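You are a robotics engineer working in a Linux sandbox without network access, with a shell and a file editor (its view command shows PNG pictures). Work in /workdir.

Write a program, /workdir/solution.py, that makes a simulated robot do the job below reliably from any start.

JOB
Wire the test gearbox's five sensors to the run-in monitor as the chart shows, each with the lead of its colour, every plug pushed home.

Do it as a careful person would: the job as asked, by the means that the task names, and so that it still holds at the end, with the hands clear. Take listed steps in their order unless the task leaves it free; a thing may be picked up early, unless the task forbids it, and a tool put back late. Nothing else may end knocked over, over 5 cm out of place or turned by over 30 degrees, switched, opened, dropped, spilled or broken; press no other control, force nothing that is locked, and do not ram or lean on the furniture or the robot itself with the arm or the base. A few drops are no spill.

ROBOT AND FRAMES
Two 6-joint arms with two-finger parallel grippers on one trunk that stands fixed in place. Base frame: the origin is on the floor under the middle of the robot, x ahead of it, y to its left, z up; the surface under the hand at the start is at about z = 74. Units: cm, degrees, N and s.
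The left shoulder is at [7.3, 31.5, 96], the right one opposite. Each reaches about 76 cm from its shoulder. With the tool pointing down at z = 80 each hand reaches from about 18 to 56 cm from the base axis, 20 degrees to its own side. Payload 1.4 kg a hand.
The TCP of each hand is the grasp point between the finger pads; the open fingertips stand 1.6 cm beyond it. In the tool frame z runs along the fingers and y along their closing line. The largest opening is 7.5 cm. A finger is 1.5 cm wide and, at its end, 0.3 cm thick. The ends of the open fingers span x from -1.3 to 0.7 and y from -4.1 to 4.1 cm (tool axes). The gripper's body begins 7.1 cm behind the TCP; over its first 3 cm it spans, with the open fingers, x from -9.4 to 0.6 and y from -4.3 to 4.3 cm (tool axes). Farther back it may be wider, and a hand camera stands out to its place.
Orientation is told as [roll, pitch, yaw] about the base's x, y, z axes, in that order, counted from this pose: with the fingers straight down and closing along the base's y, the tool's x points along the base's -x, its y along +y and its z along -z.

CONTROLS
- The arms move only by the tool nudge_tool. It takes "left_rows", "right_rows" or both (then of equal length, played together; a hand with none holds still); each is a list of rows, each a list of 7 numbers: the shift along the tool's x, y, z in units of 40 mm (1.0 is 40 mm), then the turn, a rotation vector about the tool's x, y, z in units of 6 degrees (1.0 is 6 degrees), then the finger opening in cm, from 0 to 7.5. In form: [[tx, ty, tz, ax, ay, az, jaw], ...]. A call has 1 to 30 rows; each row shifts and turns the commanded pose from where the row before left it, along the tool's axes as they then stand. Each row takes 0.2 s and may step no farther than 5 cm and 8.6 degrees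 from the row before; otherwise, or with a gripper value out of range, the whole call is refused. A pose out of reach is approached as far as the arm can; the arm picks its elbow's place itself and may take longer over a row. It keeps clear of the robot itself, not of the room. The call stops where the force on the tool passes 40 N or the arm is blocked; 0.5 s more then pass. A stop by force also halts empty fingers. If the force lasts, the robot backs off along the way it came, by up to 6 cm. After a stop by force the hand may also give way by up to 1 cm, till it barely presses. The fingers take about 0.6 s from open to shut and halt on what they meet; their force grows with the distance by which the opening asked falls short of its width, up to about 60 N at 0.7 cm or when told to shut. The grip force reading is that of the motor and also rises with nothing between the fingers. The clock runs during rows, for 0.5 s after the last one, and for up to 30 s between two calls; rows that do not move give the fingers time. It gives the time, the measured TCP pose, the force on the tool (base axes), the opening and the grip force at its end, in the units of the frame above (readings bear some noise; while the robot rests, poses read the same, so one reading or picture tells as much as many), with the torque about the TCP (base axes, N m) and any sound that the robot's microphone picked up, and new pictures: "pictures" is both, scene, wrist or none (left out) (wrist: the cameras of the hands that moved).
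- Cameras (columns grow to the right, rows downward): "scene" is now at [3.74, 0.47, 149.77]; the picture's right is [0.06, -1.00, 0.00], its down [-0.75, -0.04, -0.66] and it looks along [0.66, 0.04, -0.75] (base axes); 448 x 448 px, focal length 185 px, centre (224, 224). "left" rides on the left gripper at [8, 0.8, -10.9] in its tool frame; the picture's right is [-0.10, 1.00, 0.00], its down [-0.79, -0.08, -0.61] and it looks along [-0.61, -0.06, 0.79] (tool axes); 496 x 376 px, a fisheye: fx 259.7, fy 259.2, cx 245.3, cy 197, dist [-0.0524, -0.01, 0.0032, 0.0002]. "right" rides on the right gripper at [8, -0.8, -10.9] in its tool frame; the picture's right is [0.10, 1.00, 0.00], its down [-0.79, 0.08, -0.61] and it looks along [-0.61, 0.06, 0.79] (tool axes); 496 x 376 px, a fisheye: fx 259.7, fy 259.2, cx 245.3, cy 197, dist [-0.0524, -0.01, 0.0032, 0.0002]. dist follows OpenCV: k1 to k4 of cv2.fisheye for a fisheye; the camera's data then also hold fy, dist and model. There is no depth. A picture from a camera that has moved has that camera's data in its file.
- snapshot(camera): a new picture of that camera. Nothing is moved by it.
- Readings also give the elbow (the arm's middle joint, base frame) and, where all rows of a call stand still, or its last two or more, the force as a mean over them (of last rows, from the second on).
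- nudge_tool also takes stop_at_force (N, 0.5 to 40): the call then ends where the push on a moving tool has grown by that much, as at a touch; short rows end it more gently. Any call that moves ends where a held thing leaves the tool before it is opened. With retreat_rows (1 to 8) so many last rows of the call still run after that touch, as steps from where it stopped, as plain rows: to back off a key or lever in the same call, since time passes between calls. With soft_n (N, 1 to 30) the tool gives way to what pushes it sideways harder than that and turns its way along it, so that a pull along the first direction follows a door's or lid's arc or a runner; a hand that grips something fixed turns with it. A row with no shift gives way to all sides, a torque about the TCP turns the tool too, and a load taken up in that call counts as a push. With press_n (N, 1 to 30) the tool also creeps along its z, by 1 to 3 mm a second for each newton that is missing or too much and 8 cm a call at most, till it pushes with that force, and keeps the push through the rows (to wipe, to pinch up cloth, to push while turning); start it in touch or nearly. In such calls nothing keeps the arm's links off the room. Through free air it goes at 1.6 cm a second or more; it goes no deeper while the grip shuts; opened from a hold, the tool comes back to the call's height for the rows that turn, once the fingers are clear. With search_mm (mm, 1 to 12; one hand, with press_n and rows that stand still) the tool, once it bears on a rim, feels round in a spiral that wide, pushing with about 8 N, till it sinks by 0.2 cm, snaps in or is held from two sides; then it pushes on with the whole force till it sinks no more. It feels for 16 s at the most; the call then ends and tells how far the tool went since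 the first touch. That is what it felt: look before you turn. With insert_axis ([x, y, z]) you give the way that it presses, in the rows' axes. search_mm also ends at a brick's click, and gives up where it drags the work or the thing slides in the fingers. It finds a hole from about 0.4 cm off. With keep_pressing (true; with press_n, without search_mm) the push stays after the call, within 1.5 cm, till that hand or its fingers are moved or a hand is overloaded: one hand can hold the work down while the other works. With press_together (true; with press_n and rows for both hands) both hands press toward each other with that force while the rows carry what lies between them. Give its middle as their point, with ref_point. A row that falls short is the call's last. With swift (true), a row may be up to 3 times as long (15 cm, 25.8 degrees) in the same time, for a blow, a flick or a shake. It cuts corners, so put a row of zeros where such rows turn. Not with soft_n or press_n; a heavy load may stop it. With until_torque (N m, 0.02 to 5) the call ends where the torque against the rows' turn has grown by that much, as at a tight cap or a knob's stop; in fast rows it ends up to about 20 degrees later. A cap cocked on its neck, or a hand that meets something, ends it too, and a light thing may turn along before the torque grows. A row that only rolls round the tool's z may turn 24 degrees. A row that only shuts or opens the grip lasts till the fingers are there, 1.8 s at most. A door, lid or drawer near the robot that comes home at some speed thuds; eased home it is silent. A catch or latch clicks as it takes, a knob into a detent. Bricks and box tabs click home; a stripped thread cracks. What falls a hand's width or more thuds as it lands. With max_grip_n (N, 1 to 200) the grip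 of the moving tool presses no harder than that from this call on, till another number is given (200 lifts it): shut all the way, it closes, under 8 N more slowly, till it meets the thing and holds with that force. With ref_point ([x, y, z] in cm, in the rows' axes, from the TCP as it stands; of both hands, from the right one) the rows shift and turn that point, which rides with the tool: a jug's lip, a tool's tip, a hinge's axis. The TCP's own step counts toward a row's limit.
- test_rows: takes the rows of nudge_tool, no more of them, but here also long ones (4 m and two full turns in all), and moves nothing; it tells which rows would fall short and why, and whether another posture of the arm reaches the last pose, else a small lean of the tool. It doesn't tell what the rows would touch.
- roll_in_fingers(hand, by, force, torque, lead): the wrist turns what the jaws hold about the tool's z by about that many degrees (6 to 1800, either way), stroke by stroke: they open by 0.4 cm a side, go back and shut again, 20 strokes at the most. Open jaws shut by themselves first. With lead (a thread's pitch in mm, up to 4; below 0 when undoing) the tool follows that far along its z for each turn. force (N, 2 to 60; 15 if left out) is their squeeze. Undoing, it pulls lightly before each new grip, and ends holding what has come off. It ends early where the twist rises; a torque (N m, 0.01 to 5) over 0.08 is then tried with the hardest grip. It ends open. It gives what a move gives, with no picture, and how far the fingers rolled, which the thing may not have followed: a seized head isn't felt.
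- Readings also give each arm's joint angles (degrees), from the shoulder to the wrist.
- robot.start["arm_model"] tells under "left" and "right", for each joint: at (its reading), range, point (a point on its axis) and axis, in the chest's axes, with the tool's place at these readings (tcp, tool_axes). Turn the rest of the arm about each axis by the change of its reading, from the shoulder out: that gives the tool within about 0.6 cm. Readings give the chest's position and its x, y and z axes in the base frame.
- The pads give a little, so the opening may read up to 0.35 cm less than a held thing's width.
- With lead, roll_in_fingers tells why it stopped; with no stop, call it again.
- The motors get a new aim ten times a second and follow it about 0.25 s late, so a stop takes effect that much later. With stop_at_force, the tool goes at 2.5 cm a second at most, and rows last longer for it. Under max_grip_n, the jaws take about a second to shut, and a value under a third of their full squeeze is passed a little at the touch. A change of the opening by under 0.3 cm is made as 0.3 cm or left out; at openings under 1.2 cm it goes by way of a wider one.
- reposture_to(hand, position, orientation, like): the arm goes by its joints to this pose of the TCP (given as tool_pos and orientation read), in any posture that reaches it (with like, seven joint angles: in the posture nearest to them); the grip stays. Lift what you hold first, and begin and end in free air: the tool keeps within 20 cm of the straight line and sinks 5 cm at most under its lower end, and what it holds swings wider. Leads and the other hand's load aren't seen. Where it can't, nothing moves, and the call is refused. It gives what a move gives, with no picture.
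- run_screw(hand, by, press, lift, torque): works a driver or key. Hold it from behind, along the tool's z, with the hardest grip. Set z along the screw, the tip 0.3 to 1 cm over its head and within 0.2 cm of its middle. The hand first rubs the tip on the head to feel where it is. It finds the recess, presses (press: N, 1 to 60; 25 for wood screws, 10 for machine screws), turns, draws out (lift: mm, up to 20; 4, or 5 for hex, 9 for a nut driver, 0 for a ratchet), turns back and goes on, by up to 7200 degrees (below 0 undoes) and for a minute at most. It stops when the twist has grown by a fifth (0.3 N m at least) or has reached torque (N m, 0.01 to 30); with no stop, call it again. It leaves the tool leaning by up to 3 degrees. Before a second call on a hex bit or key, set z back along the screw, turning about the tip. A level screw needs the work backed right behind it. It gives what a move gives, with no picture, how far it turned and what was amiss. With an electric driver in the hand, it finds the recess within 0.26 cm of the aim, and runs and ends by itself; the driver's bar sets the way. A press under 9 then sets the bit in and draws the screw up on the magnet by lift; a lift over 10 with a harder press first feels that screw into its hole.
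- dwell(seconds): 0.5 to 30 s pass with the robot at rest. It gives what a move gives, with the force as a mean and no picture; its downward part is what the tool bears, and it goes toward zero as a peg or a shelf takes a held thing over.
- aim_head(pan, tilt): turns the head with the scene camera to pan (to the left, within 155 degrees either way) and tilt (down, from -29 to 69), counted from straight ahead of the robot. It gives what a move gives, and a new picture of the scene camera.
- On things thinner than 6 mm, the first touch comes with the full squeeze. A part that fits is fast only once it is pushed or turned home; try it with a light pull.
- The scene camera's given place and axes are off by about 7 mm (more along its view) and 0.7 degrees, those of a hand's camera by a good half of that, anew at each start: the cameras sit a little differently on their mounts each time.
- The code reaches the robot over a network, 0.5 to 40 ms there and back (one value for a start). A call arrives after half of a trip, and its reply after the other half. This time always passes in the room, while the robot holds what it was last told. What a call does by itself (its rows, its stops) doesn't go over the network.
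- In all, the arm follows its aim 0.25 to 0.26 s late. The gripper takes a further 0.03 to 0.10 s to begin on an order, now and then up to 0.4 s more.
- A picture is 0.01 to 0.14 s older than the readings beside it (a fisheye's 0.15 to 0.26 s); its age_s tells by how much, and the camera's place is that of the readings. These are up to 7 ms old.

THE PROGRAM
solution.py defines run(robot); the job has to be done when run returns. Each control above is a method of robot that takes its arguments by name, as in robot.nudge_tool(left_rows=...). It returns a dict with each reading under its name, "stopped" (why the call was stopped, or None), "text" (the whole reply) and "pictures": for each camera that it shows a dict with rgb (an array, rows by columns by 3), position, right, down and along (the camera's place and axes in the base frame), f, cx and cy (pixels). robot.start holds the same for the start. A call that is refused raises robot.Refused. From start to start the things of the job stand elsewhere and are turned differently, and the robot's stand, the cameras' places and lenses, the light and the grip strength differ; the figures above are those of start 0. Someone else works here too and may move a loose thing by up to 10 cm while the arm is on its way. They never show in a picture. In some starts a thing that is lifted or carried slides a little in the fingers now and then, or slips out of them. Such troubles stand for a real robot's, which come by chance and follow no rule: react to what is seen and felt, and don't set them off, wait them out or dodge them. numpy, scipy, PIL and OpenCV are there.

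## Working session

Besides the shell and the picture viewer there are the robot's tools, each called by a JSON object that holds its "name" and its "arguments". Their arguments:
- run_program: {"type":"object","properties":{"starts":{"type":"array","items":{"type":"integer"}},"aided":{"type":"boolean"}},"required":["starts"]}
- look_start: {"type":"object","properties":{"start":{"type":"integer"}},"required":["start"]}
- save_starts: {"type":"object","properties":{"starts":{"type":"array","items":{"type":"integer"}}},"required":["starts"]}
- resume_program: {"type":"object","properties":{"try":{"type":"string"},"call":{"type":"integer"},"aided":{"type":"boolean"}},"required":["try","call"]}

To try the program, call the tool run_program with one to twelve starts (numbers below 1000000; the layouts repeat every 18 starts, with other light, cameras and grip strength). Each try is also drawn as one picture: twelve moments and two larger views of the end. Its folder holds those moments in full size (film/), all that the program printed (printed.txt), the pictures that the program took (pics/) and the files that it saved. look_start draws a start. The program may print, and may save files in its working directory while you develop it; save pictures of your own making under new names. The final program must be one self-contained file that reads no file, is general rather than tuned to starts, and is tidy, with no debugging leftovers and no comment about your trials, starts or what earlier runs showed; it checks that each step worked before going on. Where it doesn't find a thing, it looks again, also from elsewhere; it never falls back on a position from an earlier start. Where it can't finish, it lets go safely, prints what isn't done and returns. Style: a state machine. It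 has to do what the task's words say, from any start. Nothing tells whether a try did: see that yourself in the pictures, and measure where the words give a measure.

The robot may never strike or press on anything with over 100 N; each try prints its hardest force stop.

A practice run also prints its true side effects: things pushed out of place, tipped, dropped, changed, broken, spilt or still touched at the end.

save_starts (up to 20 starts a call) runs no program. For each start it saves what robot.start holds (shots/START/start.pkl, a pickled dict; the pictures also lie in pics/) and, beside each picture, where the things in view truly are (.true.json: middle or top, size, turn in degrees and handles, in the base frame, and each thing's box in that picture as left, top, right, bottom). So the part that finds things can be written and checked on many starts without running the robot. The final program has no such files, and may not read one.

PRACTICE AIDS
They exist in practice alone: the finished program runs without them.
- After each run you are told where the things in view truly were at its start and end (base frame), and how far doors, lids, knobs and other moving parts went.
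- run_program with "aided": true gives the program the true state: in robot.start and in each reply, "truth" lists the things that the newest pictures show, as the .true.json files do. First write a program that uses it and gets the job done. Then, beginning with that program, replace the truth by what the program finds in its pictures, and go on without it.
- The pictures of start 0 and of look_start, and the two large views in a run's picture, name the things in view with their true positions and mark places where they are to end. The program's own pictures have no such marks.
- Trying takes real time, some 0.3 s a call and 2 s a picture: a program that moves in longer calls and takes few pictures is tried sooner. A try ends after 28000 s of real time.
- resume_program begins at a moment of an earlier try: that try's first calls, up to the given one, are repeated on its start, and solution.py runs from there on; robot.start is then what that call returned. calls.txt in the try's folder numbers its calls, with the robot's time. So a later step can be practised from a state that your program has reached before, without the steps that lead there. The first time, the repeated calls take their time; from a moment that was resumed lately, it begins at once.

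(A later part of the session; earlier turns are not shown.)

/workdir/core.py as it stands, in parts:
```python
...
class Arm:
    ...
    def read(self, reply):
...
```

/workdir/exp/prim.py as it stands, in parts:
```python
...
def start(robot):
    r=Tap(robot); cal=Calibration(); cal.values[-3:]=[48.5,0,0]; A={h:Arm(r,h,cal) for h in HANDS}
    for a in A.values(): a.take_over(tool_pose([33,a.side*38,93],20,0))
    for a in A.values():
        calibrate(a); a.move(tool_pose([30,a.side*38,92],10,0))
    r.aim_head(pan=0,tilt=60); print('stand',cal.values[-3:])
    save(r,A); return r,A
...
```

{"name": "run_program", "arguments": {"starts": [54,55,56,57,58,59,61,62,64,67,71,111], "aided": true}}

```text
start 54: the program ran to its end; ended at 1207 s after 503 calls; force stops 1, the hardest at 40 N; side effects: none; picture: runs/048_start54/film.png
truly, at the start (base frame, cm): yellow lead middle [55.6, -32.2, 74.3]; yellow plug middle [37.6, -28.8, 74.7], turned -81.0 degrees; yellow plug middle [38.4, -33.5, 74.7], turned -81.0 degrees; red lead middle [65.4, 47.9, 74.3]; red plug middle [47.8, 51.6, 74.7], turned -94.0 degrees; red plug middle [47.4, 46.8, 74.7], turned -94.0 degrees; blue lead middle [52.2, -49.5, 74.3]; blue plug middle [35.9, -41.8, 74.7], turned -108.0 degrees; blue plug middle [34.4, -46.4, 74.7], turned -108.0 degrees; green lead middle [52.2, 36.1, 74.3]; green plug middle [35.5, 40.1, 74.7], turned -109.0 degrees; green plug middle [33.9, 35.6, 74.7], turned -109.0 degrees; white lead middle [54.3, 56.7, 74.3]; white plug middle [36.5, 59.9, 74.7], turned -92.0 degrees; white plug middle [36.3, 55.1, 74.7], turned -92.0 degrees
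truly, at the end (base frame, cm): yellow lead middle [38.8, 6.9, 76.6]; yellow plug middle [48.0, 27.8, 79.0], turned 91.0 degrees; yellow plug middle [48.0, -13.4, 79.0], turned 90.0 degrees; red lead middle [36.0, 7.1, 77.0]; red plug middle [48.0, 22.6, 79.0], turned -90.0 degrees; red plug middle [48.0, -8.2, 79.0], turned -90.0 degrees; blue lead middle [33.5, -0.9, 76.4]; blue plug middle [48.0, 17.2, 79.0], turned 90.0 degrees; blue plug middle [48.0, -18.6, 79.0], turned -90.0 degrees; green lead middle [30.9, 4.7, 76.2]; green plug middle [48.0, -3.0, 79.0], turned -90.0 degrees; green plug middle [48.0, 11.6, 79.0], turned 91.0 degrees; white lead middle [34.7, -9.2, 76.3]; white plug middle [48.0, 6.0, 79.0], turned -90.0 degrees; white plug middle [48.0, -23.8, 79.0], turned 89.0 degrees
218 white, push: stopped in row 17 (left hand): the force on the tool passed its limit at 40 N (the readings are f
503 All five leads are wired as the chart shows.
503 END None 10 {'yellow': 1, 'red': 1, 'blue': 1, 'green': 1, 'white': 1, None: 0} 503 calls 2047 s 46 cpu

start 55: the program ran to its end; ended at 1138 s after 485 calls; force stops 2, the hardest at 45 N; side effects: none; picture: runs/048_start55/film.png
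truly, at the start (base frame, cm): yellow lead middle [53.6, -40.5, 74.4]; yellow plug middle [38.2, -31.1, 74.7], turned -113.0 degrees; yellow plug middle [36.2, -35.6, 74.7], turned -110.0 degrees; red lead middle [59.6, 42.7, 74.4]; red plug middle [42.9, 50.0, 74.7], turned -108.0 degrees; red plug middle [42.0, 45.3, 74.7], turned -106.0 degrees; blue lead middle [65.0, -46.9, 74.3]; blue plug middle [47.2, -47.5, 74.7], turned -89.0 degrees; blue plug middle [47.6, -51.4, 74.7], turned -81.0 degrees; green lead middle [57.9, 34.9, 75.2]; green plug middle [42.4, 33.5, 74.7], turned -102.0 degrees; green plug middle [41.4, 28.8, 74.7], turned -103.0 degrees; white lead middle [51.8, 47.1, 74.3]; white plug middle [35.2, 54.1, 74.7], turned -105.0 degrees; white plug middle [33.9, 49.5, 74.7], turned -105.0 degrees
truly, at the end (base frame, cm): yellow lead middle [35.0, 7.9, 76.7]; yellow plug middle [48.0, -13.4, 79.0], turned 90.0 degrees; yellow plug middle [48.0, 27.8, 79.0], turned 90.0 degrees; red lead middle [32.3, 7.3, 75.6]; red plug middle [48.0, -8.2, 79.0], turned 90.0 degrees; red plug middle [48.0, 22.6, 79.0], turned 90.0 degrees; blue lead middle [34.9, -1.3, 77.2]; blue plug middle [48.0, -18.6, 79.0], turned -90.0 degrees; blue plug middle [48.0, 17.2, 79.0], turned -90.0 degrees; green lead middle [35.9, 0.8, 76.2]; green plug middle [47.9, -3.0, 79.0], turned -90.0 degrees; green plug middle [48.0, 11.6, 79.0], turned 90.0 degrees; white lead middle [34.6, -9.1, 76.7]; white plug middle [48.0, 6.0, 79.0], turned -90.0 degrees; white plug middle [48.0, -23.8, 79.0], turned 85.0 degrees
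302 white, push: stopped in row 25 (left hand): the force on the tool passed its limit at 40 N (the readings are f
385 red, push: stopped in row 18 (left hand): the force on the tool passed its limit at 45 N (the readings are fro
485 All five leads are wired as the chart shows.
485 END None 10 {'yellow': 1, 'red': 0, 'blue': 0, 'green': 1, 'white': 1, None: 0} 485 calls 1843 s 42 cpu

start 56: the program ran to its end; ended at 1557 s after 629 calls; force stops 1, the hardest at 40 N; side effects: none; picture: runs/048_start56/film.png
truly, at the start (base frame, cm): yellow lead middle [47.7, -24.0, 80.4]; yellow plug middle [34.7, -20.5, 74.7], turned -89.0 degrees; yellow plug middle [34.8, -25.3, 74.7], turned -89.0 degrees; red lead middle [67.6, 47.7, 74.3]; red plug middle [51.0, 52.1, 74.8], turned -101.0 degrees; red plug middle [50.1, 47.4, 74.7], turned -101.0 degrees; blue lead middle [58.4, -34.7, 74.3]; blue plug middle [41.6, -41.3, 74.7], turned -61.0 degrees; blue plug middle [44.0, -45.5, 74.7], turned -61.0 degrees; green lead middle [53.7, 35.9, 74.3]; green plug middle [43.6, 30.8, 74.7], turned -113.0 degrees; green plug middle [41.7, 26.4, 74.7], turned -113.0 degrees; white lead middle [53.2, 54.2, 74.3]; white plug middle [38.3, 57.3, 74.7], turned -125.0 degrees; white plug middle [35.6, 53.4, 74.7], turned -125.0 degrees
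truly, at the end (base frame, cm): yellow lead middle [36.4, 6.7, 75.9]; yellow plug middle [48.0, 27.8, 79.0], turned -107.0 degrees; yellow plug middle [48.0, -13.4, 79.0], turned 85.0 degrees; red lead middle [32.3, 7.4, 75.7]; red plug middle [48.0, 22.6, 79.0], turned -90.0 degrees; red plug middle [48.0, -8.2, 79.0], turned -100.0 degrees; blue lead middle [35.9, -1.3, 78.3]; blue plug middle [48.0, -18.6, 79.0], turned -105.0 degrees; blue plug middle [48.0, 17.2, 79.0], turned -90.0 degrees; green lead middle [36.7, 7.3, 78.2]; green plug middle [48.0, -3.0, 79.0], turned -90.0 degrees; green plug middle [48.0, 11.6, 79.0], turned -90.0 degrees; white lead middle [37.3, -8.6, 77.7]; white plug middle [48.0, -23.8, 79.0], turned -90.0 degrees; white plug middle [48.0, 6.0, 79.0], turned 77.0 degrees
299 white, aim: the pin does not find its hole
406 white, push: stopped in row 24 (left hand): the force on the tool passed its limit at 40 N (the readings are f
511 red, take_plug: the fingers did not shut on the plug alone
629 All five leads are wired as the chart shows.
629 END None 10 {'yellow': 1, 'red': 2, 'blue': 1, 'green': 1, 'white': 3, None: 0} 629 calls 2756 s 55 cpu

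start 57: the program ran to its end; ended at 1476 s after 626 calls; force stops 0; side effects: none; picture: runs/048_start57/film.png
truly, at the start (base frame, cm): yellow lead middle [49.0, -31.2, 80.9]; yellow plug middle [35.9, -34.3, 74.7], turned -66.0 degrees; yellow plug middle [37.8, -38.7, 74.7], turned -66.0 degrees; red lead middle [53.1, 35.0, 74.4]; red plug middle [38.1, 44.3, 74.7], turned -115.0 degrees; red plug middle [35.4, 40.1, 74.7], turned -111.0 degrees; blue lead middle [56.3, -44.3, 74.3]; blue plug middle [38.6, -47.8, 74.7], turned -71.0 degrees; blue plug middle [40.1, -52.4, 74.7], turned -71.0 degrees; green lead middle [64.4, 36.9, 74.4]; green plug middle [46.4, 36.9, 74.8], turned -88.0 degrees; green plug middle [47.0, 32.2, 74.7], turned -86.0 degrees; white lead middle [64.8, 44.0, 74.4]; white plug middle [49.7, 52.5, 74.7], turned -110.0 degrees; white plug middle [46.6, 48.4, 74.7], turned -110.0 degrees; ear defenders middle [84.0, 47.0, 78.1], turned -80.0 degrees
truly, at the end (base frame, cm): yellow lead middle [35.6, 1.0, 76.0]; yellow plug middle [48.0, -18.4, 79.0], turned -89.0 degrees; yellow plug middle [48.0, 22.8, 79.0], turned 90.0 degrees; red lead middle [35.4, 2.0, 77.3]; red plug middle [48.0, -13.2, 79.0], turned 90.0 degrees; red plug middle [48.0, 17.6, 79.0], turned 90.0 degrees; blue lead middle [33.4, -5.3, 76.6]; blue plug middle [48.0, -23.6, 79.0], turned 90.0 degrees; blue plug middle [48.0, 12.2, 79.0], turned -90.0 degrees; green lead middle [31.0, -1.5, 75.2]; green plug middle [48.0, -8.0, 79.0], turned 70.0 degrees; green plug middle [48.0, 6.6, 79.0], turned 90.0 degrees; white lead middle [32.5, -13.4, 75.8]; white plug middle [48.0, 1.0, 79.0], turned -90.0 degrees; white plug middle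 [48.0, -28.8, 79.0], turned 86.0 degrees
166 white, take_plug: something is in the way of the hand
276 white, push: stopped in row 14 (right hand): the arm was blocked; the commanded pose is now the measured one
399 green, take_plug: the fingers did not shut on the plug alone
414 green, take_plug: the fingers did not shut on the plug alone
626 All five leads are wired as the chart shows.
626 END None 10 {'yellow': 1, 'red': 1, 'blue': 1, 'green': 3, 'white': 4, None: 0} 626 calls 2347 s 56 cpu

start 58: the program ran to its end; ended at 1242 s after 512 calls; force stops 0; side effects: none; picture: runs/048_start58/film.png
truly, at the start (base frame, cm): yellow lead middle [57.2, -25.5, 74.3]; yellow plug middle [39.0, -27.1, 74.7], turned -61.0 degrees; yellow plug middle [41.4, -31.3, 74.7], turned -61.0 degrees; red lead middle [62.3, 51.5, 74.3]; red plug middle [44.6, 54.8, 74.7], turned -93.0 degrees; red plug middle [44.3, 50.0, 74.7], turned -93.0 degrees; blue lead middle [56.7, -42.1, 74.3]; blue plug middle [38.7, -42.7, 74.7], turned -80.0 degrees; blue plug middle [39.5, -47.4, 74.7], turned -80.0 degrees; green lead middle [57.4, 42.3, 74.3]; green plug middle [39.9, 44.5, 74.7], turned -97.0 degrees; green plug middle [39.3, 39.8, 74.7], turned -97.0 degrees; white lead middle [53.9, 60.7, 74.3]; white plug middle [36.1, 63.6, 74.7], turned -92.0 degrees; white plug middle [35.9, 58.8, 74.7], turned -92.0 degrees
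truly, at the end (base frame, cm): yellow lead middle [38.3, 10.9, 76.6]; yellow plug middle [48.0, -8.4, 79.0], turned -108.0 degrees; yellow plug middle [48.0, 32.8, 79.0], turned -90.0 degrees; red lead middle [32.4, 11.5, 75.8]; red plug middle [48.0, 27.6, 79.0], turned -90.0 degrees; red plug middle [48.0, -3.2, 79.0], turned -90.0 degrees; blue lead middle [33.2, 4.0, 76.3]; blue plug middle [48.0, 22.2, 79.0], turned -90.0 degrees; blue plug middle [48.0, -13.6, 79.0], turned -40.0 degrees; green lead middle [31.1, 9.0, 75.1]; green plug middle [48.0, 16.6, 79.0], turned -90.0 degrees; green plug middle [48.0, 2.0, 79.0], turned 90.0 degrees; white lead middle [34.3, -4.1, 77.2]; white plug middle [48.0, 11.0, 79.0], turned -90.0 degrees; white plug middle [48.0, -18.8, 79.0], turned 90.0 degrees
512 All five leads are wired as the chart shows.
512 END None 10 {'yellow': 1, 'red': 1, 'blue': 1, 'green': 1, 'white': 1, None: 0} 512 calls 2115 s 47 cpu

start 59: the program ran to its end; ended at 1608 s after 650 calls; force stops 1, the hardest at 40 N; side effects: none; picture: runs/048_start59/film.png
truly, at the start (base frame, cm): yellow lead middle [49.9, -25.3, 81.1]; yellow plug middle [36.6, -24.0, 74.7], turned -84.0 degrees; yellow plug middle [37.2, -28.7, 74.7], turned -84.0 degrees; red lead middle [58.9, 47.5, 74.3]; red plug middle [40.9, 48.4, 74.7], turned -86.0 degrees; red plug middle [41.3, 43.6, 74.7], turned -86.0 degrees; blue lead middle [61.3, -41.9, 74.3]; blue plug middle [43.3, -43.3, 74.7], turned -78.0 degrees; blue plug middle [44.4, -48.0, 74.7], turned -78.0 degrees; green lead middle [48.7, 33.3, 74.3]; green plug middle [38.1, 29.1, 74.7], turned -120.0 degrees; green plug middle [35.7, 24.9, 74.7], turned -120.0 degrees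; white lead middle [57.9, 56.2, 74.3]; white plug middle [40.0, 58.8, 74.7], turned -91.0 degrees; white plug middle [40.0, 54.0, 74.7], turned -91.0 degrees
truly, at the end (base frame, cm): yellow lead middle [35.3, 6.7, 75.9]; yellow plug middle [48.0, 27.8, 79.0], turned 89.0 degrees; yellow plug middle [48.0, -13.4, 79.0], turned 55.0 degrees; red lead middle [32.4, 6.6, 75.7]; red plug middle [48.0, 22.6, 79.0], turned -90.0 degrees; red plug middle [48.0, -8.2, 79.0], turned -90.0 degrees; blue lead middle [35.0, -0.6, 76.7]; blue plug middle [48.0, -18.6, 79.0], turned -90.0 degrees; blue plug middle [48.0, 17.2, 79.0], turned -90.0 degrees; green lead middle [42.1, 2.7, 78.3]; green plug middle [47.6, -3.0, 79.0], turned -90.0 degrees; green plug middle [48.0, 11.6, 79.0], turned -90.0 degrees; white lead middle [34.6, -9.0, 77.0]; white plug middle [48.0, 6.0, 79.0], turned 141.0 degrees; white plug middle [48.0, -23.8, 79.0], turned 88.0 degrees
516 white, push: stopped in row 24 (left hand): the force on the tool passed its limit at 40 N (the readings are f
650 Not done: the green lead is not home in CH 1
650 END None 10 {'yellow': 1, 'red': 1, 'blue': 1, 'green': 2, 'white': 1, None: 0} 650 calls 2706 s 49 cpu

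start 61: the program ran to its end; ended at 1468 s after 645 calls; force stops 1, the hardest at 40 N; side effects: none; picture: runs/048_start61/film.png
truly, at the start (base frame, cm): yellow lead middle [59.7, -31.7, 74.4]; yellow plug middle [41.5, -31.0, 74.7], turned -73.0 degrees; yellow plug middle [42.9, -35.6, 74.7], turned -73.0 degrees; red lead middle [54.2, 52.8, 74.3]; red plug middle [36.3, 50.2, 74.7], turned -74.0 degrees; red plug middle [37.6, 45.6, 74.7], turned -74.0 degrees; blue lead middle [54.6, -36.6, 74.3]; blue plug middle [39.0, -45.7, 74.7], turned -52.0 degrees; blue plug middle [42.0, -49.5, 74.7], turned -52.0 degrees; green lead middle [53.1, 35.9, 74.8]; green plug middle [35.8, 38.3, 74.7], turned -97.0 degrees; green plug middle [35.2, 33.5, 74.7], turned -97.0 degrees; white lead middle [65.5, 41.5, 74.3]; white plug middle [48.4, 47.3, 74.8], turned -101.0 degrees; white plug middle [47.4, 42.6, 74.7], turned -101.0 degrees
truly, at the end (base frame, cm): yellow lead middle [39.9, 7.1, 76.7]; yellow plug middle [48.0, 27.8, 79.0], turned 91.0 degrees; yellow plug middle [48.0, -13.4, 79.0], turned 90.0 degrees; red lead middle [36.8, 6.7, 77.0]; red plug middle [48.0, -8.2, 79.0], turned 90.0 degrees; red plug middle [48.0, 22.6, 79.0], turned 48.0 degrees; blue lead middle [38.2, -1.2, 77.0]; blue plug middle [48.0, -18.6, 79.0], turned -90.0 degrees; blue plug middle [48.0, 17.2, 79.0], turned -90.0 degrees; green lead middle [30.9, 3.8, 75.6]; green plug middle [48.0, 11.6, 79.0], turned -90.0 degrees; green plug middle [48.0, -3.0, 79.0], turned 90.0 degrees; white lead middle [37.4, -8.4, 76.6]; white plug middle [48.0, 6.0, 79.0], turned -90.0 degrees; white plug middle [47.9, -23.8, 79.0], turned -90.0 degrees
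380 white, push: stopped in row 17 (left hand): the force on the tool passed its limit at 40 N (the readings are f
489 red, aim: the pin does not find its hole
645 All five leads are wired as the chart shows.
645 END None 10 {'yellow': 2, 'red': 3, 'blue': 1, 'green': 1, 'white': 1, None: 0} 645 calls 2458 s 54 cpu

start 62: the program ran to its end; ended at 1233 s after 517 calls; force stops 1, the hardest at 40 N; side effects: none; picture: runs/048_start62/film.png
truly, at the start (base frame, cm): yellow lead middle [50.4, -30.2, 74.3]; yellow plug middle [33.1, -26.7, 74.7], turned -64.0 degrees; yellow plug middle [35.3, -31.0, 74.7], turned -64.0 degrees; red lead middle [66.3, 48.5, 74.4]; red plug middle [48.6, 50.6, 74.7], turned -88.0 degrees; red plug middle [48.8, 45.8, 74.7], turned -88.0 degrees; blue lead middle [51.0, -46.9, 74.3]; blue plug middle [35.3, -38.0, 74.7], turned -112.0 degrees; blue plug middle [33.5, -42.5, 74.7], turned -112.0 degrees; green lead middle [57.4, 40.6, 74.3]; green plug middle [39.5, 39.1, 74.7], turned -78.0 degrees; green plug middle [40.5, 34.4, 74.7], turned -78.0 degrees; white lead middle [53.7, 53.8, 74.3]; white plug middle [38.0, 55.0, 74.7], turned -114.0 degrees; white plug middle [36.0, 50.6, 74.7], turned -114.0 degrees
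truly, at the end (base frame, cm): yellow lead middle [41.7, 7.1, 76.9]; yellow plug middle [48.0, -13.4, 79.0], turned -136.0 degrees; yellow plug middle [48.0, 27.8, 79.0], turned -90.0 degrees; red lead middle [32.3, 7.9, 75.7]; red plug middle [48.0, -8.2, 79.0], turned -120.0 degrees; red plug middle [48.0, 22.6, 79.0], turned 90.0 degrees; blue lead middle [33.1, -0.6, 76.8]; blue plug middle [48.0, 17.2, 79.0], turned 90.0 degrees; blue plug middle [48.0, -18.6, 79.0], turned -90.0 degrees; green lead middle [31.0, 3.7, 75.6]; green plug middle [48.0, 11.6, 79.0], turned -90.0 degrees; green plug middle [48.0, -3.0, 79.0], turned 90.0 degrees; white lead middle [34.6, -8.9, 76.5]; white plug middle [48.0, 6.0, 79.0], turned -90.0 degrees; white plug middle [48.0, -23.8, 79.0], turned 67.0 degrees
216 white, push: stopped in row 24 (left hand): the force on the tool passed its limit at 40 N (the readings are f
517 All five leads are wired as the chart shows.
517 END None 10 {'yellow': 1, 'red': 1, 'blue': 1, 'green': 1, 'white': 1, None: 0} 517 calls 2106 s 46 cpu

start 64: the program ran to its end; ended at 1166 s after 492 calls; force stops 0; side effects: none; picture: runs/048_start64/film.png
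truly, at the start (base frame, cm): yellow lead middle [58.0, -28.0, 74.7]; yellow plug middle [42.4, -22.8, 74.7], turned -77.0 degrees; yellow plug middle [43.5, -27.5, 74.7], turned -77.0 degrees; red lead middle [63.1, 52.7, 74.4]; red plug middle [45.3, 55.9, 74.7], turned -98.0 degrees; red plug middle [45.3, 51.0, 74.7], turned -91.0 degrees; blue lead middle [57.9, -33.3, 74.5]; blue plug middle [41.3, -40.3, 74.7], turned -59.0 degrees; blue plug middle [43.7, -44.4, 74.7], turned -60.0 degrees; green lead middle [56.0, 42.2, 74.3]; green plug middle [41.2, 38.5, 74.7], turned -96.0 degrees; green plug middle [41.7, 33.1, 74.7], turned -92.0 degrees; white lead middle [54.3, 55.9, 74.3]; white plug middle [36.6, 59.8, 74.7], turned -94.0 degrees; white plug middle [36.4, 54.9, 74.7], turned -94.0 degrees
truly, at the end (base frame, cm): yellow lead middle [37.2, 14.2, 77.5]; yellow plug middle [48.0, -8.4, 79.0], turned 90.0 degrees; yellow plug middle [48.0, 32.8, 79.0], turned 90.0 degrees; red lead middle [32.6, 11.4, 75.7]; red plug middle [48.0, -3.2, 79.0], turned -90.0 degrees; red plug middle [48.0, 27.6, 79.0], turned 90.0 degrees; blue lead middle [36.8, 4.1, 77.9]; blue plug middle [48.0, 22.2, 79.0], turned -90.0 degrees; blue plug middle [48.0, -13.6, 79.0], turned -27.0 degrees; green lead middle [33.7, 9.6, 77.0]; green plug middle [48.0, 2.0, 79.0], turned -90.0 degrees; green plug middle [48.0, 16.6, 79.0], turned 90.0 degrees; white lead middle [34.9, -3.8, 76.9]; white plug middle [48.0, 11.0, 79.0], turned -90.0 degrees; white plug middle [48.0, -18.8, 79.0], turned -91.0 degrees
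492 All five leads are wired as the chart shows.
492 END None 10 {'yellow': 1, 'red': 1, 'blue': 0, 'green': 1, 'white': 1, None: 0} 492 calls 1965 s 43 cpu

start 67: the program ran to its end; ended at 1270 s after 531 calls; force stops 0; side effects: none; picture: runs/048_start67/film.png
truly, at the start (base frame, cm): yellow lead middle [54.0, -37.7, 74.3]; yellow plug middle [36.3, -34.0, 74.7], turned -94.0 degrees; yellow plug middle [36.0, -38.8, 74.7], turned -94.0 degrees; red lead middle [62.9, 47.8, 74.3]; red plug middle [45.3, 51.7, 74.7], turned -95.0 degrees; red plug middle [44.9, 46.9, 74.7], turned -95.0 degrees; blue lead middle [55.8, -47.5, 74.3]; blue plug middle [37.7, -47.5, 74.7], turned -82.0 degrees; blue plug middle [38.4, -52.3, 74.7], turned -82.0 degrees; green lead middle [61.9, 37.4, 74.3]; green plug middle [44.4, 40.1, 74.7], turned -98.0 degrees; green plug middle [43.7, 35.3, 74.7], turned -98.0 degrees; white lead middle [52.3, 55.4, 74.3]; white plug middle [34.4, 58.2, 74.7], turned -91.0 degrees; white plug middle [34.3, 53.4, 74.7], turned -91.0 degrees
truly, at the end (base frame, cm): yellow lead middle [35.1, 7.1, 76.0]; yellow plug middle [48.0, 27.8, 79.0], turned -85.0 degrees; yellow plug middle [48.0, -13.4, 79.0], turned -90.0 degrees; red lead middle [32.4, 6.5, 75.8]; red plug middle [48.0, 22.6, 79.0], turned -90.0 degrees; red plug middle [48.0, -8.2, 79.0], turned -90.0 degrees; blue lead middle [35.3, -1.7, 77.3]; blue plug middle [48.0, -18.6, 79.0], turned -90.0 degrees; blue plug middle [48.0, 17.2, 79.0], turned -90.0 degrees; green lead middle [30.9, 5.4, 75.7]; green plug middle [48.0, 11.6, 79.0], turned -149.0 degrees; green plug middle [48.0, -3.0, 79.0], turned -90.0 degrees; white lead middle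 [34.6, -9.0, 76.5]; white plug middle [48.0, 6.0, 79.0], turned -90.0 degrees; white plug middle [48.0, -23.8, 79.0], turned 90.0 degrees
315 red, push: stopped in row 14 (left hand): the arm was blocked (hand on something outside); the commanded pose 
531 All five leads are wired as the chart shows.
531 END None 10 {'yellow': 1, 'red': 1, 'blue': 1, 'green': 1, 'white': 1, None: 0} 531 calls 2100 s 47 cpu

start 71: the program ran to its end; ended at 1201 s after 517 calls; force stops 1, the hardest at 40 N; side effects: none; picture: runs/048_start71/film.png
truly, at the start (base frame, cm): yellow lead middle [58.2, -33.1, 74.3]; yellow plug middle [41.2, -34.0, 74.7], turned -40.0 degrees; yellow plug middle [44.5, -35.1, 74.7], turned -47.0 degrees; red lead middle [51.5, 43.3, 74.4]; red plug middle [34.0, 49.6, 74.7], turned -101.0 degrees; red plug middle [34.1, 44.7, 74.7], turned -103.0 degrees; blue lead middle [56.5, -46.3, 74.3]; blue plug middle [38.5, -47.8, 74.7], turned -78.0 degrees; blue plug middle [39.5, -52.5, 74.7], turned -78.0 degrees; green lead middle [52.4, 43.3, 74.4]; green plug middle [36.2, 34.1, 74.7], turned -62.0 degrees; green plug middle [40.0, 31.4, 74.7], turned -54.0 degrees; white lead middle [62.4, 54.2, 74.4]; white plug middle [44.6, 58.1, 74.7], turned -94.0 degrees; white plug middle [44.6, 53.2, 74.7], turned -99.0 degrees
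truly, at the end (base frame, cm): yellow lead middle [39.3, 8.0, 77.1]; yellow plug middle [48.0, 27.8, 79.0], turned 91.0 degrees; yellow plug middle [48.0, -13.4, 79.0], turned 90.0 degrees; red lead middle [32.4, 7.8, 76.6]; red plug middle [48.0, 22.6, 79.0], turned -89.0 degrees; red plug middle [48.0, -8.2, 79.0], turned 90.0 degrees; blue lead middle [34.6, -0.8, 77.1]; blue plug middle [48.0, -18.6, 79.0], turned -90.0 degrees; blue plug middle [48.0, 17.2, 79.0], turned -90.0 degrees; green lead middle [31.0, 3.9, 75.7]; green plug middle [48.0, 11.6, 79.0], turned -90.0 degrees; green plug middle [48.0, -3.0, 79.0], turned 90.0 degrees; white lead middle [34.2, -8.8, 76.8]; white plug middle [48.0, 6.0, 79.0], turned -90.0 degrees; white plug middle [48.0, -23.8, 79.0], turned 96.0 degrees
215 white, push: stopped in row 24 (left hand): the force on the tool passed its limit at 40 N (the readings are f
517 All five leads are wired as the chart shows.
517 END None 10 {'yellow': 1, 'red': 1, 'blue': 1, 'green': 1, 'white': 1, None: 0} 517 calls 1997 s 47 cpu

start 111: the program ran to its end; ended at 1477 s after 720 calls; force stops 0; side effects: none; picture: runs/048_start111/film.png
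truly, at the start (base frame, cm): yellow lead middle [49.0, -31.2, 80.9]; yellow plug middle [35.9, -34.3, 74.7], turned -66.0 degrees; yellow plug middle [37.8, -38.7, 74.7], turned -66.0 degrees; red lead middle [53.1, 35.0, 74.4]; red plug middle [38.1, 44.3, 74.7], turned -115.0 degrees; red plug middle [35.4, 40.1, 74.7], turned -111.0 degrees; blue lead middle [56.3, -44.3, 74.3]; blue plug middle [38.6, -47.8, 74.7], turned -71.0 degrees; blue plug middle [40.1, -52.4, 74.7], turned -71.0 degrees; green lead middle [64.4, 36.9, 74.4]; green plug middle [46.4, 36.9, 74.8], turned -88.0 degrees; green plug middle [47.0, 32.2, 74.7], turned -86.0 degrees; white lead middle [64.8, 44.0, 74.4]; white plug middle [49.7, 52.5, 74.7], turned -110.0 degrees; white plug middle [46.6, 48.4, 74.7], turned -110.0 degrees
truly, at the end (base frame, cm): yellow lead middle [42.9, 1.9, 76.4]; yellow plug middle [48.0, 22.8, 79.0], turned 79.0 degrees; yellow plug middle [48.0, -18.4, 79.0], turned -89.0 degrees; red lead middle [32.5, 3.0, 76.7]; red plug middle [48.0, 17.6, 79.0], turned -91.0 degrees; red plug middle [48.0, -13.2, 79.0], turned 90.0 degrees; blue lead middle [33.8, -6.2, 76.1]; blue plug middle [48.0, -23.6, 79.0], turned 90.0 degrees; blue plug middle [48.0, 12.2, 79.0], turned -90.0 degrees; green lead middle [35.1, 2.5, 79.2]; green plug middle [48.0, -8.0, 79.0], turned -90.0 degrees; green plug middle [48.0, 6.6, 79.0], turned -90.0 degrees; white lead middle [31.3, 39.6, 65.5]
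170 white, take_plug: something is in the way of the hand
179 white, take_plug: something is in the way of the hand
188 white, take_plug: something is in the way of the hand
200 white, take_plug: something is in the way of the hand
212 white, take_plug: something is in the way of the hand
221 white, take_plug: something is in the way of the hand
230 white, take_plug: something is in the way of the hand
239 white, take_plug: something is in the way of the hand
251 white, take_plug: something is in the way of the hand
260 white, take_plug: something is in the way of the hand
269 white, take_plug: something is in the way of the hand
278 white, take_plug: something is in the way of the hand
290 white, take_plug: something is in the way of the hand
299 white, take_plug: something is in the way of the hand
308 white, take_plug: something is in the way of the hand
317 white, take_plug: something is in the way of the hand
333 white, take_plug: the fingers did not shut on the plug alone
342 white, take_plug: something is in the way of the hand
351 white, take_plug: something is in the way of the hand
360 white, take_plug: something is in the way of the hand
463 red, take_plug: the fingers did not shut on the plug alone
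595 green, take_plug: the fingers did not shut on the plug alone
720 Not done: the white lead is not home in OIL; the white lead is not home in CH 5
720 END None 8 {'yellow': 1, 'red': 2, 'blue': 1, 'green': 2, 'white': 20, None: 0} 720 calls 2157 s 82 cpu
```

```bash
cd /workdir; awk '$1>=140 && $1<=365' runs/048_start111/dev.txt | cut -c1-210 | head -90
```

```text
141 seat 0 [1,2,3] -0.31 1.00 0.99  T [47.6, 22.8, 79.0]/35/89 [48.0, -18.4, 79.0]/-180/90
144 seat 0 [1,2,3] -0.34 0.99 0.99  T [47.6, 22.8, 79.0]/35/89 [48.0, -18.4, 79.0]/-180/90
153 pushed 12.00 -0.11 [0.04 0.32] [  7.5   0.1 -16.6] 
154 pushed 15.00 0.07 [-0.    0.27] [ 0.1  0.6 -8.5] snap
155 pushed 17.50 0.11 [0.01 0.3 ] [ 0.7  1.6 -8.9] snap
160 seat 0 [1,2,3] -0.02 0.82 0.98  T [48.0, 22.8, 79.0]/40/89 [48.0, -18.4, 79.0]/-180/90
160 lead white {red:0.75 blue:0.65 green:2.20 white:-97.92}
163 survey 2.98 56.00 {white:[<49.2,48.1,74.75,160>,<52.2,52.1,74.75,160>]}
166 hover <49.4,48.2,74.75,160> 0.76 0.00 False 45.00 left
166 above <49.2,48.2,74.52,160> -1.28 0.15 0.77
169 low <48.9,48.1,74.52,160> -1.20 0.79  T [49.7, 52.5, 74.7]/-200/90 [46.6, 48.4, 74.7]/-200/90
170 !! white, take_plug: something is in the way of the hand
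175 survey -0.03 56.00 {white:[<49.2,48.0,74.75,160>,<52.2,52.0,74.75,160>]}
178 hover <52.2,52.4,74.75,160> 0.76 18.00 False 45.00 left
178 above <52.2,52.4,74.50,161> -2.39 0.82 0.97
179 !! white, take_plug: something is in the way of the hand
184 survey 2.93 56.00 {white:[<52.1,52.0,74.75,160>,<49.2,48.0,74.75,160>]}
187 hover <48.9,48.0,74.75,160> 0.84 0.00 False 5.00 left
187 above <49.0,48.0,74.24,159> -1.12 0.56 0.95
188 !! white, take_plug: something is in the way of the hand
193 survey -0.07 56.00 {white:[<49.2,48.2,74.75,159>,<52.2,52.3,74.75,160>]}
196 hover <51.8,52.4,74.75,160> 0.82 -18.00 False 5.00 left
196 above <52.4,51.8,73.00,161> -0.54 6.76 0.97
199 low <52.5,51.6,73.05,161> 0.38 0.83  T [49.7, 52.5, 74.7]/-200/90 [46.6, 48.4, 74.7]/-200/90
200 !! white, take_plug: something is in the way of the hand
205 survey 2.95 56.00 {white:[<51.9,51.7,74.75,162>,<49.2,48.0,74.75,160>]}
208 hover <49.3,48.2,74.75,160> 0.75 0.00 False 45.00 left
208 above <49.0,48.3,74.58,160> -1.94 0.75 0.80
211 low <48.9,48.2,74.42,160> -0.93 0.70  T [49.3, 52.1, 74.7]/-198/90 [46.6, 48.4, 74.7]/-200/90
212 !! white, take_plug: something is in the way of the hand
217 survey -0.05 56.00 {white:[<49.1,48.0,74.75,159>,<51.8,51.7,74.75,161>]}
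220 hover <52.0,52.1,74.75,161> 0.76 18.00 False 45.00 left
220 above <52.0,52.2,74.41,163> -1.88 0.99 0.97
221 !! white, take_plug: something is in the way of the hand
226 survey 2.60 56.00 {white:[<49.2,48.0,74.75,160>,<51.8,51.7,74.75,162>]}
229 hover <49.0,48.0,74.75,159> 0.84 0.00 False 5.00 left
229 above <48.9,48.0,74.32,160> -0.93 0.24 0.94
230 !! white, take_plug: something is in the way of the hand
235 survey -0.08 56.00 {white:[<49.2,48.2,74.75,159>,<51.9,51.9,74.75,162>]}
238 hover <51.6,52.0,74.75,162> 0.84 -12.00 False 5.00 left
238 above <52.1,51.6,73.17,163> -0.74 3.95 0.97
239 !! white, take_plug: something is in the way of the hand
244 survey 2.67 56.00 {white:[<51.7,51.8,74.75,163>,<49.1,48.3,74.75,160>]}
247 hover <49.2,48.2,74.75,160> 0.75 0.00 False 45.00 left
247 above <49.1,48.3,74.52,160> -1.01 -1.05 0.79
250 low <48.8,48.1,74.58,160> -0.38 0.84  T [49.2, 51.9, 74.7]/-197/90 [46.6, 48.4, 74.7]/-200/90
251 !! white, take_plug: something is in the way of the hand
256 survey -0.10 56.00 {white:[<49.1,48.0,74.75,159>,<51.7,51.5,74.75,163>]}
259 hover <51.8,51.9,74.75,163> 0.76 12.00 False 45.00 left
259 above <51.8,51.9,74.50,164> -2.64 0.07 0.95
260 !! white, take_plug: something is in the way of the hand
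265 survey 2.45 56.00 {white:[<51.7,51.5,74.75,164>,<49.1,48.0,74.75,160>]}
268 hover <49.0,48.0,74.75,160> 0.84 0.00 False 5.00 left
268 above <49.0,48.0,74.33,159> -0.12 0.41 0.94
269 !! white, take_plug: something is in the way of the hand
274 survey -0.12 56.00 {white:[<49.2,48.2,74.75,159>,<51.8,51.7,74.75,163>]}
277 hover <51.6,51.6,74.75,163> 0.84 -6.00 False 5.00 left
277 above <51.7,51.6,73.95,163> -2.32 -0.92 0.96
278 !! white, take_plug: something is in the way of the hand
283 survey 2.53 56.00 {white:[<49.1,48.3,74.75,160>,<51.7,51.8,74.75,163>]}
286 hover <49.2,48.2,74.75,160> 0.76 0.00 False 45.00 left
286 above <49.1,48.3,74.52,160> -0.62 -1.15 0.80
289 low <48.8,48.1,74.54,160> -0.74 0.72  T [49.2, 51.9, 74.7]/-197/90 [46.6, 48.4, 74.7]/-200/90
290 !! white, take_plug: something is in the way of the hand
295 survey -0.13 56.00 {white:[<49.1,47.9,74.75,159>,<51.7,51.5,74.75,163>]}
298 hover <51.9,51.8,74.75,163> 0.75 12.00 False 45.00 left
298 above <51.9,51.9,74.41,164> -2.87 0.27 0.95
299 !! white, take_plug: something is in the way of the hand
304 survey 2.48 56.00 {white:[<51.7,51.5,74.75,163>,<49.2,47.9,74.75,160>]}
307 hover <49.0,48.0,74.75,159> 0.83 0.00 False 5.00 left
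307 above <48.8,48.0,74.52,160> -0.31 0.68 0.96
308 !! white, take_plug: something is in the way of the hand
313 survey -0.05 56.00 {white:[<49.1,48.2,74.75,159>,<51.7,51.7,74.75,162>]}
316 hover <51.5,51.6,74.75,163> 0.84 0.00 False 5.00 left
316 above <51.5,51.7,74.26,162> -1.27 -0.07 0.95
317 !! white, take_plug: something is in the way of the hand
322 survey 2.50 56.00 {white:[<49.1,48.3,74.75,160>,<51.7,51.9,74.75,163>]}
325 hover <49.3,48.2,74.75,160> 0.75 0.00 False 45.00 left
325 above <49.1,48.2,74.48,160> -1.50 -0.75 0.79
328 low <49.0,48.1,74.52,160> -1.16 0.71  T [49.2, 51.9, 74.7]/-197/90 [46.6, 48.4, 74.7]/-200/90
331 gripping [0.61 0.31 1.28] [-0.7  0.2  1.8]
333 !! white, take_plug: the fingers did not shut on the plug alone
338 survey -0.13 56.00 {white:[<49.1,47.9,74.75,160>,<51.7,51.5,74.75,163>]}
341 hover <52.0,51.8,74.75,163> 0.74 12.00 False 45.00 left
341 above <51.8,51.9,74.44,164> -3.43 -0.20 0.93
342 !! white, take_plug: something is in the way of the hand
347 survey 2.51 56.00 {white:[<49.1,47.9,74.75,161>,<51.7,51.5,74.75,163>]}
350 hover <48.9,47.9,74.75,160> 0.84 0.00 False 5.00 left
350 above <48.9,47.9,74.31,160> -0.91 -0.38 0.92
351 !! white, take_plug: something is in the way of the hand
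```

```bash
cd /workdir; grep -n "lead " runs/048_start59/dev.txt | cut -c1-150; awk '/ lead green/{p=1} / lead (red|white|blue|yellow)/{p=0} p' runs/048_start59/dev.txt | cut -c1-190 | head -120
```

```text
8:60 lead green {yellow:150.18 red:243.28 blue:64.46 green:-28.10 white:250.63}
116:269 lead yellow {yellow:-99.03 red:0.58 blue:69.87 white:251.14}
164:354 lead red {red:0.69 blue:0.88 white:1.15}
211:435 lead white {blue:0.88 white:0.21}
263:538 lead blue {blue:1.15}
320:650 !! Not done: the green lead is not home in CH 1
60 lead green {yellow:150.18 red:243.28 blue:64.46 green:-28.10 white:250.63}
64 survey -8.24 32.09 {green:[<38.5,23.2,74.75,150>,<40.9,27.4,74.75,149>]}
67 hover <38.7,23.4,74.75,150> 0.74 0.00 False 45.00 left
67 above <38.4,23.6,74.73,150> -1.84 -1.20 0.77
70 low <38.4,23.5,74.67,150> -0.54 0.66  T [38.1, 29.1, 74.7]/-210/90 [35.7, 24.9, 74.7]/-210/90
72 gripping [0.06 0.03 0.09] [-1.4  0.5  1.3]
73 gripped 1.40 False False
73 spot <38.7,-9.6,74.75,-83> None 0.07
75 hung 0.06  T [43.5, 23.5, 83.3]/-221/37 [34.6, 22.5, 140.3]/-12/97
77 over spot
78 laid  T [36.5, -8.6, 74.7]/-178/90 [22.4, 8.8, 113.3]/-139/113
82 set down  T [35.4, -3.8, 74.8]/-225/90 [35.6, 44.8, 74.9]/-28/90
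85 survey -10.00 -6.00 {green:[<35.0,-3.1,74.75,-45>]}
88 hover <35.1,-3.6,74.75,-46> 0.77 0.00 True 45.00 left
88 above <35.2,-3.6,74.67,-45> -0.19 1.08 1.00
91 low <35.2,-3.6,74.73,-46> 0.15 0.64  T [35.4, -3.8, 74.8]/-225/90 [35.6, 44.8, 74.9]/-28/90
92 gripping [-0.06 -0.11  0.05] [-2.8  2.3  1.6]
93 gripped 1.41 True True
93 spot <39.2,18.4,74.75,81> 5 1.76
95 hung 0.47  T [42.1, 47.4, 145.1]/-156/160 [41.3, 48.2, 82.9]/25/27
97 over spot
98 laid  T [39.0, -6.2, 116.4]/-227/110 [40.0, 17.1, 74.8]/-36/90
100 rehearsed -2.43 [ 0.23 -1.08]
103 held [3,2,4,1,5,6,7,8,9] 1.40 0.66 [-0.41 -0.01  0.12] -1.01 -2.42 [ 0.2  -0.99]  T [42.5, -2.8, 78.1]/-181/90 [38.6, 15.6, 74.7]/12/90
104 rehearsed -1.13 [-0.06  0.31]
105 at mouth -0.10 [0.02 0.3 ] [-2.7  2.5  1.5]
106 entered 0.65 [0.06 0.3 ] [ 0.3 -2.7 -1.7]
107 pushed 12.00 -1.62 [-0.37  0.14] [-3.2  3.4 -1.8] 
108 pushed 15.00 -0.82 [-0.18  0.25] [-2.8  2.5 -1.8] 
109 pushed 17.00 -0.71 [-0.11  0.18] [-5.6  3.2  0. ] 
110 pushed 19.00 -0.68 [-0.13  0.16] [-8.5  5.4  1.7] 
111 pushed 21.00 -0.69 [-0.11  0.19] [-7.4  4.8  1.7] 
113 pushed 23.00 -0.67 [-0.1   0.19] [-6.7  3.7  1.8] 
115 pushed 25.00 -0.57 [0.06 0.25] [-7.2  4.2  1.7] 
120 seat 5 [4,3,2,7,8] -0.48 0.86 0.99  T [47.6, -3.0, 79.0]/-180/91 [38.7, 15.4, 74.7]/-14/90
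124 seat 5 [3,2,4,6,7,8,9] -0.48 0.81 1.00  T [47.6, -3.0, 79.0]/-180/91 [38.7, 15.4, 74.7]/-14/90
131 pushed 12.00 -0.36 [0.04 0.06] [-6.8 -3.4  0.6] 
132 pushed 15.00 -0.34 [-0.01  0.09] [-8.8 -4.3  1.8] 
133 pushed 17.00 -0.33 [-0.    0.08] [-8.2 -3.5  1.8] 
134 pushed 19.00 -0.32 [0.01 0.06] [-9.4 -4.2  2.3] 
135 pushed 21.00 -0.30 [-0.01  0.03] [-10.3  -5.3   3.1] 
136 pushed 23.00 -0.27 [-0.07  0.05] [-11.1  -4.2   1.9] 
137 pushed 25.00 -0.27 [-0.07  0.09] [-8.5 -2.8  1. ] 
142 seat 5 [6,7,8,4,9,3,2] -0.47 0.86 1.00  T [47.6, -3.0, 79.0]/-180/90 [38.6, 15.4, 74.7]/-5/90
145 seat 5 [9,8,7,6,4,3,2] -0.46 0.83 0.99  T [47.6, -3.0, 79.0]/-180/90 [38.6, 15.4, 74.7]/-5/90
151 pushed 12.00 -0.41 [-0.02  0.07] [-8.8 -4.   0.4] 
152 pushed 15.00 -0.37 [-0.05  0.02] [-7.8 -2.9  2.2] 
153 pushed 17.00 -0.39 [-0.07  0.04] [-8.8 -3.9  1.6] 
154 pushed 19.00 -0.34 [-0.14  0.03] [-8.8 -3.8  2.1] 
155 pushed 21.00 -0.29 [-0.2   0.03] [-11.5  -4.8   0.6] 
156 pushed 23.00 -0.29 [-0.2   0.09] [-9.3 -3.3  1.8] 
157 pushed 25.00 -0.29 [-0.21  0.04] [-9.2 -4.7  2.4] 
162 seat 5 [6,7,8,4,9,3,2] -0.51 0.85 0.99  T [47.6, -3.0, 79.0]/-180/91 [38.4, 15.4, 74.7]/7/90
165 seat 5 [9,8,7,6,4,3,2] -0.55 0.84 1.00  T [47.6, -3.0, 79.0]/-180/91 [38.4, 15.4, 74.7]/7/90
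171 pushed 12.00 -0.49 [0.02 0.07] [-5.5 -3.6  1.7] 
172 pushed 15.00 -0.45 [-0.02  0.06] [-7.3 -3.   2.1] 
173 pushed 17.00 -0.45 [-0.02  0.08] [-7.8 -3.6  2.5] 
174 pushed 19.00 -0.46 [-0.02  0.1 ] [-7.8 -3.5  1.4] 
175 pushed 21.00 -0.46 [-0.02  0.13] [-7.1 -1.4  1. ] 
176 pushed 23.00 -0.44 [-0.03  0.06] [-7.9 -2.9  2.2] 
177 pushed 25.00 -0.44 [-0.03  0.11] [-9.4 -2.8  3.3] 
179 drawn 3.00 -1.79
183 rehearsed -2.24 [-0.24 -1.01]
186 held [9,8,7,6,5,4,3,2,1] 1.40 0.76 [-0.04  0.03 -0.08] -1.05 -2.31 [-0.56 -1.16]  T [42.8, -3.6, 77.7]/-179/89 [38.4, 16.0, 74.8]/-4/90
187 rehearsed -0.91 [-0.03  0.35]
188 at mouth 0.07 [-0.07  0.31] [-3.4 -1.  -1. ]
189 entered 0.64 [0.23 0.2 ] [-4.5 -3.6  1.1]
190 pushed 12.00 -1.45 [0.36 0.17] [-1.  -1.9 -3.5] 
191 pushed 15.00 -0.69 [0.27 0.13] [-5.4 -3.4 -0.5] 
192 pushed 17.00 -0.47 [-0.01  0.13] [-6.9 -2.6  0.9] 
193 pushed 19.00 -0.43 [-0.02  0.04] [-8.1 -3.6  1.9] 
194 pushed 21.00 -0.44 [-0.03  0.1 ] [-9.1 -4.4  2.3] 
195 pushed 23.00 -0.53 [-0.11  0.08] [-8.6 -4.   2.5] 
196 pushed 25.00 -0.53 [-0.11  0.13] [-7.1 -3.2  0.2] 
201 seat 5 [7,8,6,9,4,3,2] -0.49 0.86 1.00  T [47.5, -3.0, 79.0]/-180/90 [38.4, 16.1, 74.9]/-5/93
204 seat 5 [4,3,2,6,7,8,9] -0.47 0.76 1.00  T [47.5, -3.0, 79.0]/-180/90 [38.4, 16.1, 74.9]/-5/93
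210 pushed 12.00 -0.35 [ 0.08 -0.01] [-6.3 -3.7  2.5] 
211 pushed 15.00 -0.33 [0.06 0.03] [-7.  -3.7  1.9] 
212 pushed 17.00 -0.32 [0.04 0.03] [-8.7 -3.2  3.2] 
213 pushed 19.00 -0.28 [-0.    0.03] [-8.3 -4.3  2.2] 
214 pushed 21.00 -0.30 [-0.01  0.06] [-8.1 -4.1  1.9] 
215 pushed 23.00 -0.29 [-0.    0.04] [-7.3 -3.8  2.9] 
216 pushed 25.00 -0.21 [-0.12  0.  ] [-8.1 -3.9  2.8] 
221 seat 5 [4,3,2,6,7,8,9] -0.45 0.84 0.99  T [47.6, -3.0, 79.0]/-180/90 [38.4, 16.1, 74.9]/-6/92
225 survey -10.02 22.04 {green:[<41.3,15.1,74.75,173>]}
228 hover <41.5,15.2,74.75,173> 0.69 0.00 False 45.00 left
228 above <41.1,15.2,74.73,173> -2.17 -0.58 0.74
231 low <41.1,15.4,74.70,173> -3.19 0.67  T [47.6, -3.0, 79.0]/-180/90 [38.4, 16.1, 74.9]/-6/92
232 gripping [-0.09 -0.14  0.05] [ 0.4 -0.1  2.4]
233 gripped 1.40 False False
233 placing <39.4,26.3,74.75,81>
238 set down  T [47.6, -3.0, 79.0]/-180/90 [36.6, 27.5, 74.8]/-45/90
241 survey -10.00 30.00 {green:[<39.0,25.4,74.75,133>]}
245 hover <38.5,27.2,74.75,132> 0.76 -36.00 True 45.00 right
248 hover <38.6,27.5,74.75,133> 0.76 -42.00 True 45.00 right
248 above <38.7,26.3,75.39,131> 0.92 -1.69 1.00
251 low <38.5,26.3,75.22,132> -0.56 0.88  T [47.6, -3.0, 79.0]/-180/90 [36.6, 27.5, 74.8]/-45/90
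252 gripping [0.18 0.08 0.08] [ 4.6  6.3 -1.6]
253 gripped 1.41 True True
255 rehearsed -2.21 [-0.37 -1.19]
258 held [7,6,4,3,2,1,0] 1.41 0.60 [0.03 0.03 0.25] -0.98 -2.07 [-0.43 -1.12]  T [47.6, -3.0, 79.0]/-180/90 [43.6, 11.2, 78.1]/-178/90
259 rehearsed -0.82 [-0.06  0.39]
260 at mouth 0.07 [-0.12  0.15] [-3.2 -3.5  0.2]
261 entered 0.38 [-0.19  0.19] [-5.9 -4.9  2.8]
262 pushed 12.00 -1.87 [0.06 0.1 ] [-4.8 -5.5  0.9] 
263 pushed 15.00 -0.75 [0.02 0.23] [-3.7 -4.9 -1. ] snap
264 pushed 17.50 -0.58 [-0.15  0.26] [-7.4 -5.1  1.3] snap
269 seat 3 [2,1,0,4,6] -0.18 0.90 0.99  T [47.6, -3.0, 79.0]/-180/90 [48.0, 11.6, 79.0]/-179/90
```

```bash
cd /workdir; cat > ev17.py <<'E'
import glob,re,sys,collections
import numpy as np
tab=collections.defaultdict(list)
for f in sorted(glob.glob('runs/04[3-9]_*/dev.txt')+glob.glob('runs/05*_*/dev.txt')):
    st=int(re.search(r'start(\d+)',f)[1]); L=open(f).read().split('\n'); cur=[]; 
    if not any(' chart ' in l for l in L): continue
    res=collections.defaultdict(list)
    for l in L:
        w=l.split()
        if len(w)<3: continue
        if w[1]=='pushed': cur.append((float(w[2]),'snap' in l))
        if w[1]=='!!' and 'push: stopped' in l: cur.append((99,False))
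        if w[1]=='drawn': 
            if cur and cur[-1][0]>=25: cur.append((0,False))
            else: cur=[]
        if w[1]=='seat' and cur:
            s=[a for a,b in cur if b]
            res[int(w[2])].append(f'{s[0]:.0f}' if s else ('S' if cur[-1][0]==99 else 'x'))
            cur=[]
    print(f'{st%18:2d} {f[5:-8]:14s}',' '.join(f"{'/'.join(res[k]):>7s}" for k in range(10)))
E
python ev17.py | sort -n
```

```text
 0 043_start18         17      15      15      15      17      17   17/15      15      17    S/12
 0 044_start18         17                              17                      15               S
 0 048_start54         15      19      15      19      17      17      15      17      17      17
 1 043_start19                 15      15      15      17      15      17              17    S/15
 1 044_start19                         17                      15                      17        
 1 046_start37         19    x/15      17      17      17      15      17      15      19    S/12
 1 048_start55         17      21      15      19      19      17      17      15      17    S/12
 2 043_start20         19      19      17      17      19   15/15      15      15      17      17
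 2 044_start20         17                      17              17              15                
 2 048_start56         19      19      15      21      21      17      17      17      19      17
 3 043_start21         19      15      15      23 19/17/21/19/15/17      19      15      17      17        
 3 044_start21         15                              17                      17                
 3 046_start39         17      15      15            x/17              15      17      17      17
 3 048_start111      x/15      15      17      21              15      12      17      21        
 3 048_start57         17      17      15      19      23      17      15      15      21    S/12
 4 043_start22         15      23   17/17      17      17      19      15      15      15       S
 4 044_start22         15              17                                      15                
 4 048_start58         17      21      17      19      17      19      17      17      17      17
 5 043_start23                 17      15      17      19   17/17      17 15/15/15/15/15/15/15      17    S/12
 5 044_start23                                 15           15/17                                
 5 046_start41         17      17      15      17      19      17   15/17      17      17    S/12
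 5 048_start59         17      17      15      15      19 x/x/x/x/x      15      17      17    S/12
 6 043_start24                 17      15   15/15      17   15/15      15 15/15/15/15/15/15/15      17       S
 6 044_start24         19                      17              17              15                
 6 046_start42       S/12      17      17      17      19      17      15      15      17    S/12
 7 043_start25         21      17      15      15      19    x/12      15      17      15    x/17
 7 044_start25         17              15                                      17      17        
 7 048_start61      17/17      17      15      19      17      15      17      15      15       S
 8 043_start26         15      17      17      19      15      17      21      15      15    S/12
 8 044_start26         17                                                      15                
 8 048_start62         17      17      17      17      19      17      17      15      17    S/12
 9 046_start45         15      17      15      17      15      15      15      15      17    S/12
10 043_start28         17      17              23      17      17      15      15              17
10 044_start28                         15      17              17                      15        
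10 046_start46         17      17      15      17      15      17      15      15      17      15
10 048_start64         15      19      15      17      15      19      19      17      19      15
11 043_start29                 17      17      17      19      19      17 15/15/15/15/15/15/15      15    S/15
11 044_start29                                         19      17                            S/12
11 046_start47         17      15      15      17      15      17      15      15      19    S/12
12 046_start48         19      15      15      17      17      19      15      15      17    S/12
13 043_start31         17      19   15/17    S/12      17      17      17      17      17    S/15
13 044_start31         17                              17                      15               S
13 048_start67         17    S/12      15      17      17      17      17      17      17      17
14 046_start50         17      17      15      17      17      17      15      15      17    S/12
15 046_start51         17      17      17      17      23      17      17      17      19      19
16 046_start52         19      17      15      17      17      19      17      17      19      17
17 046_start53         19      17              15      17      19      15      15             S/x
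17 048_start71         19      17      17      15      15      17      15      15      15    S/12
```

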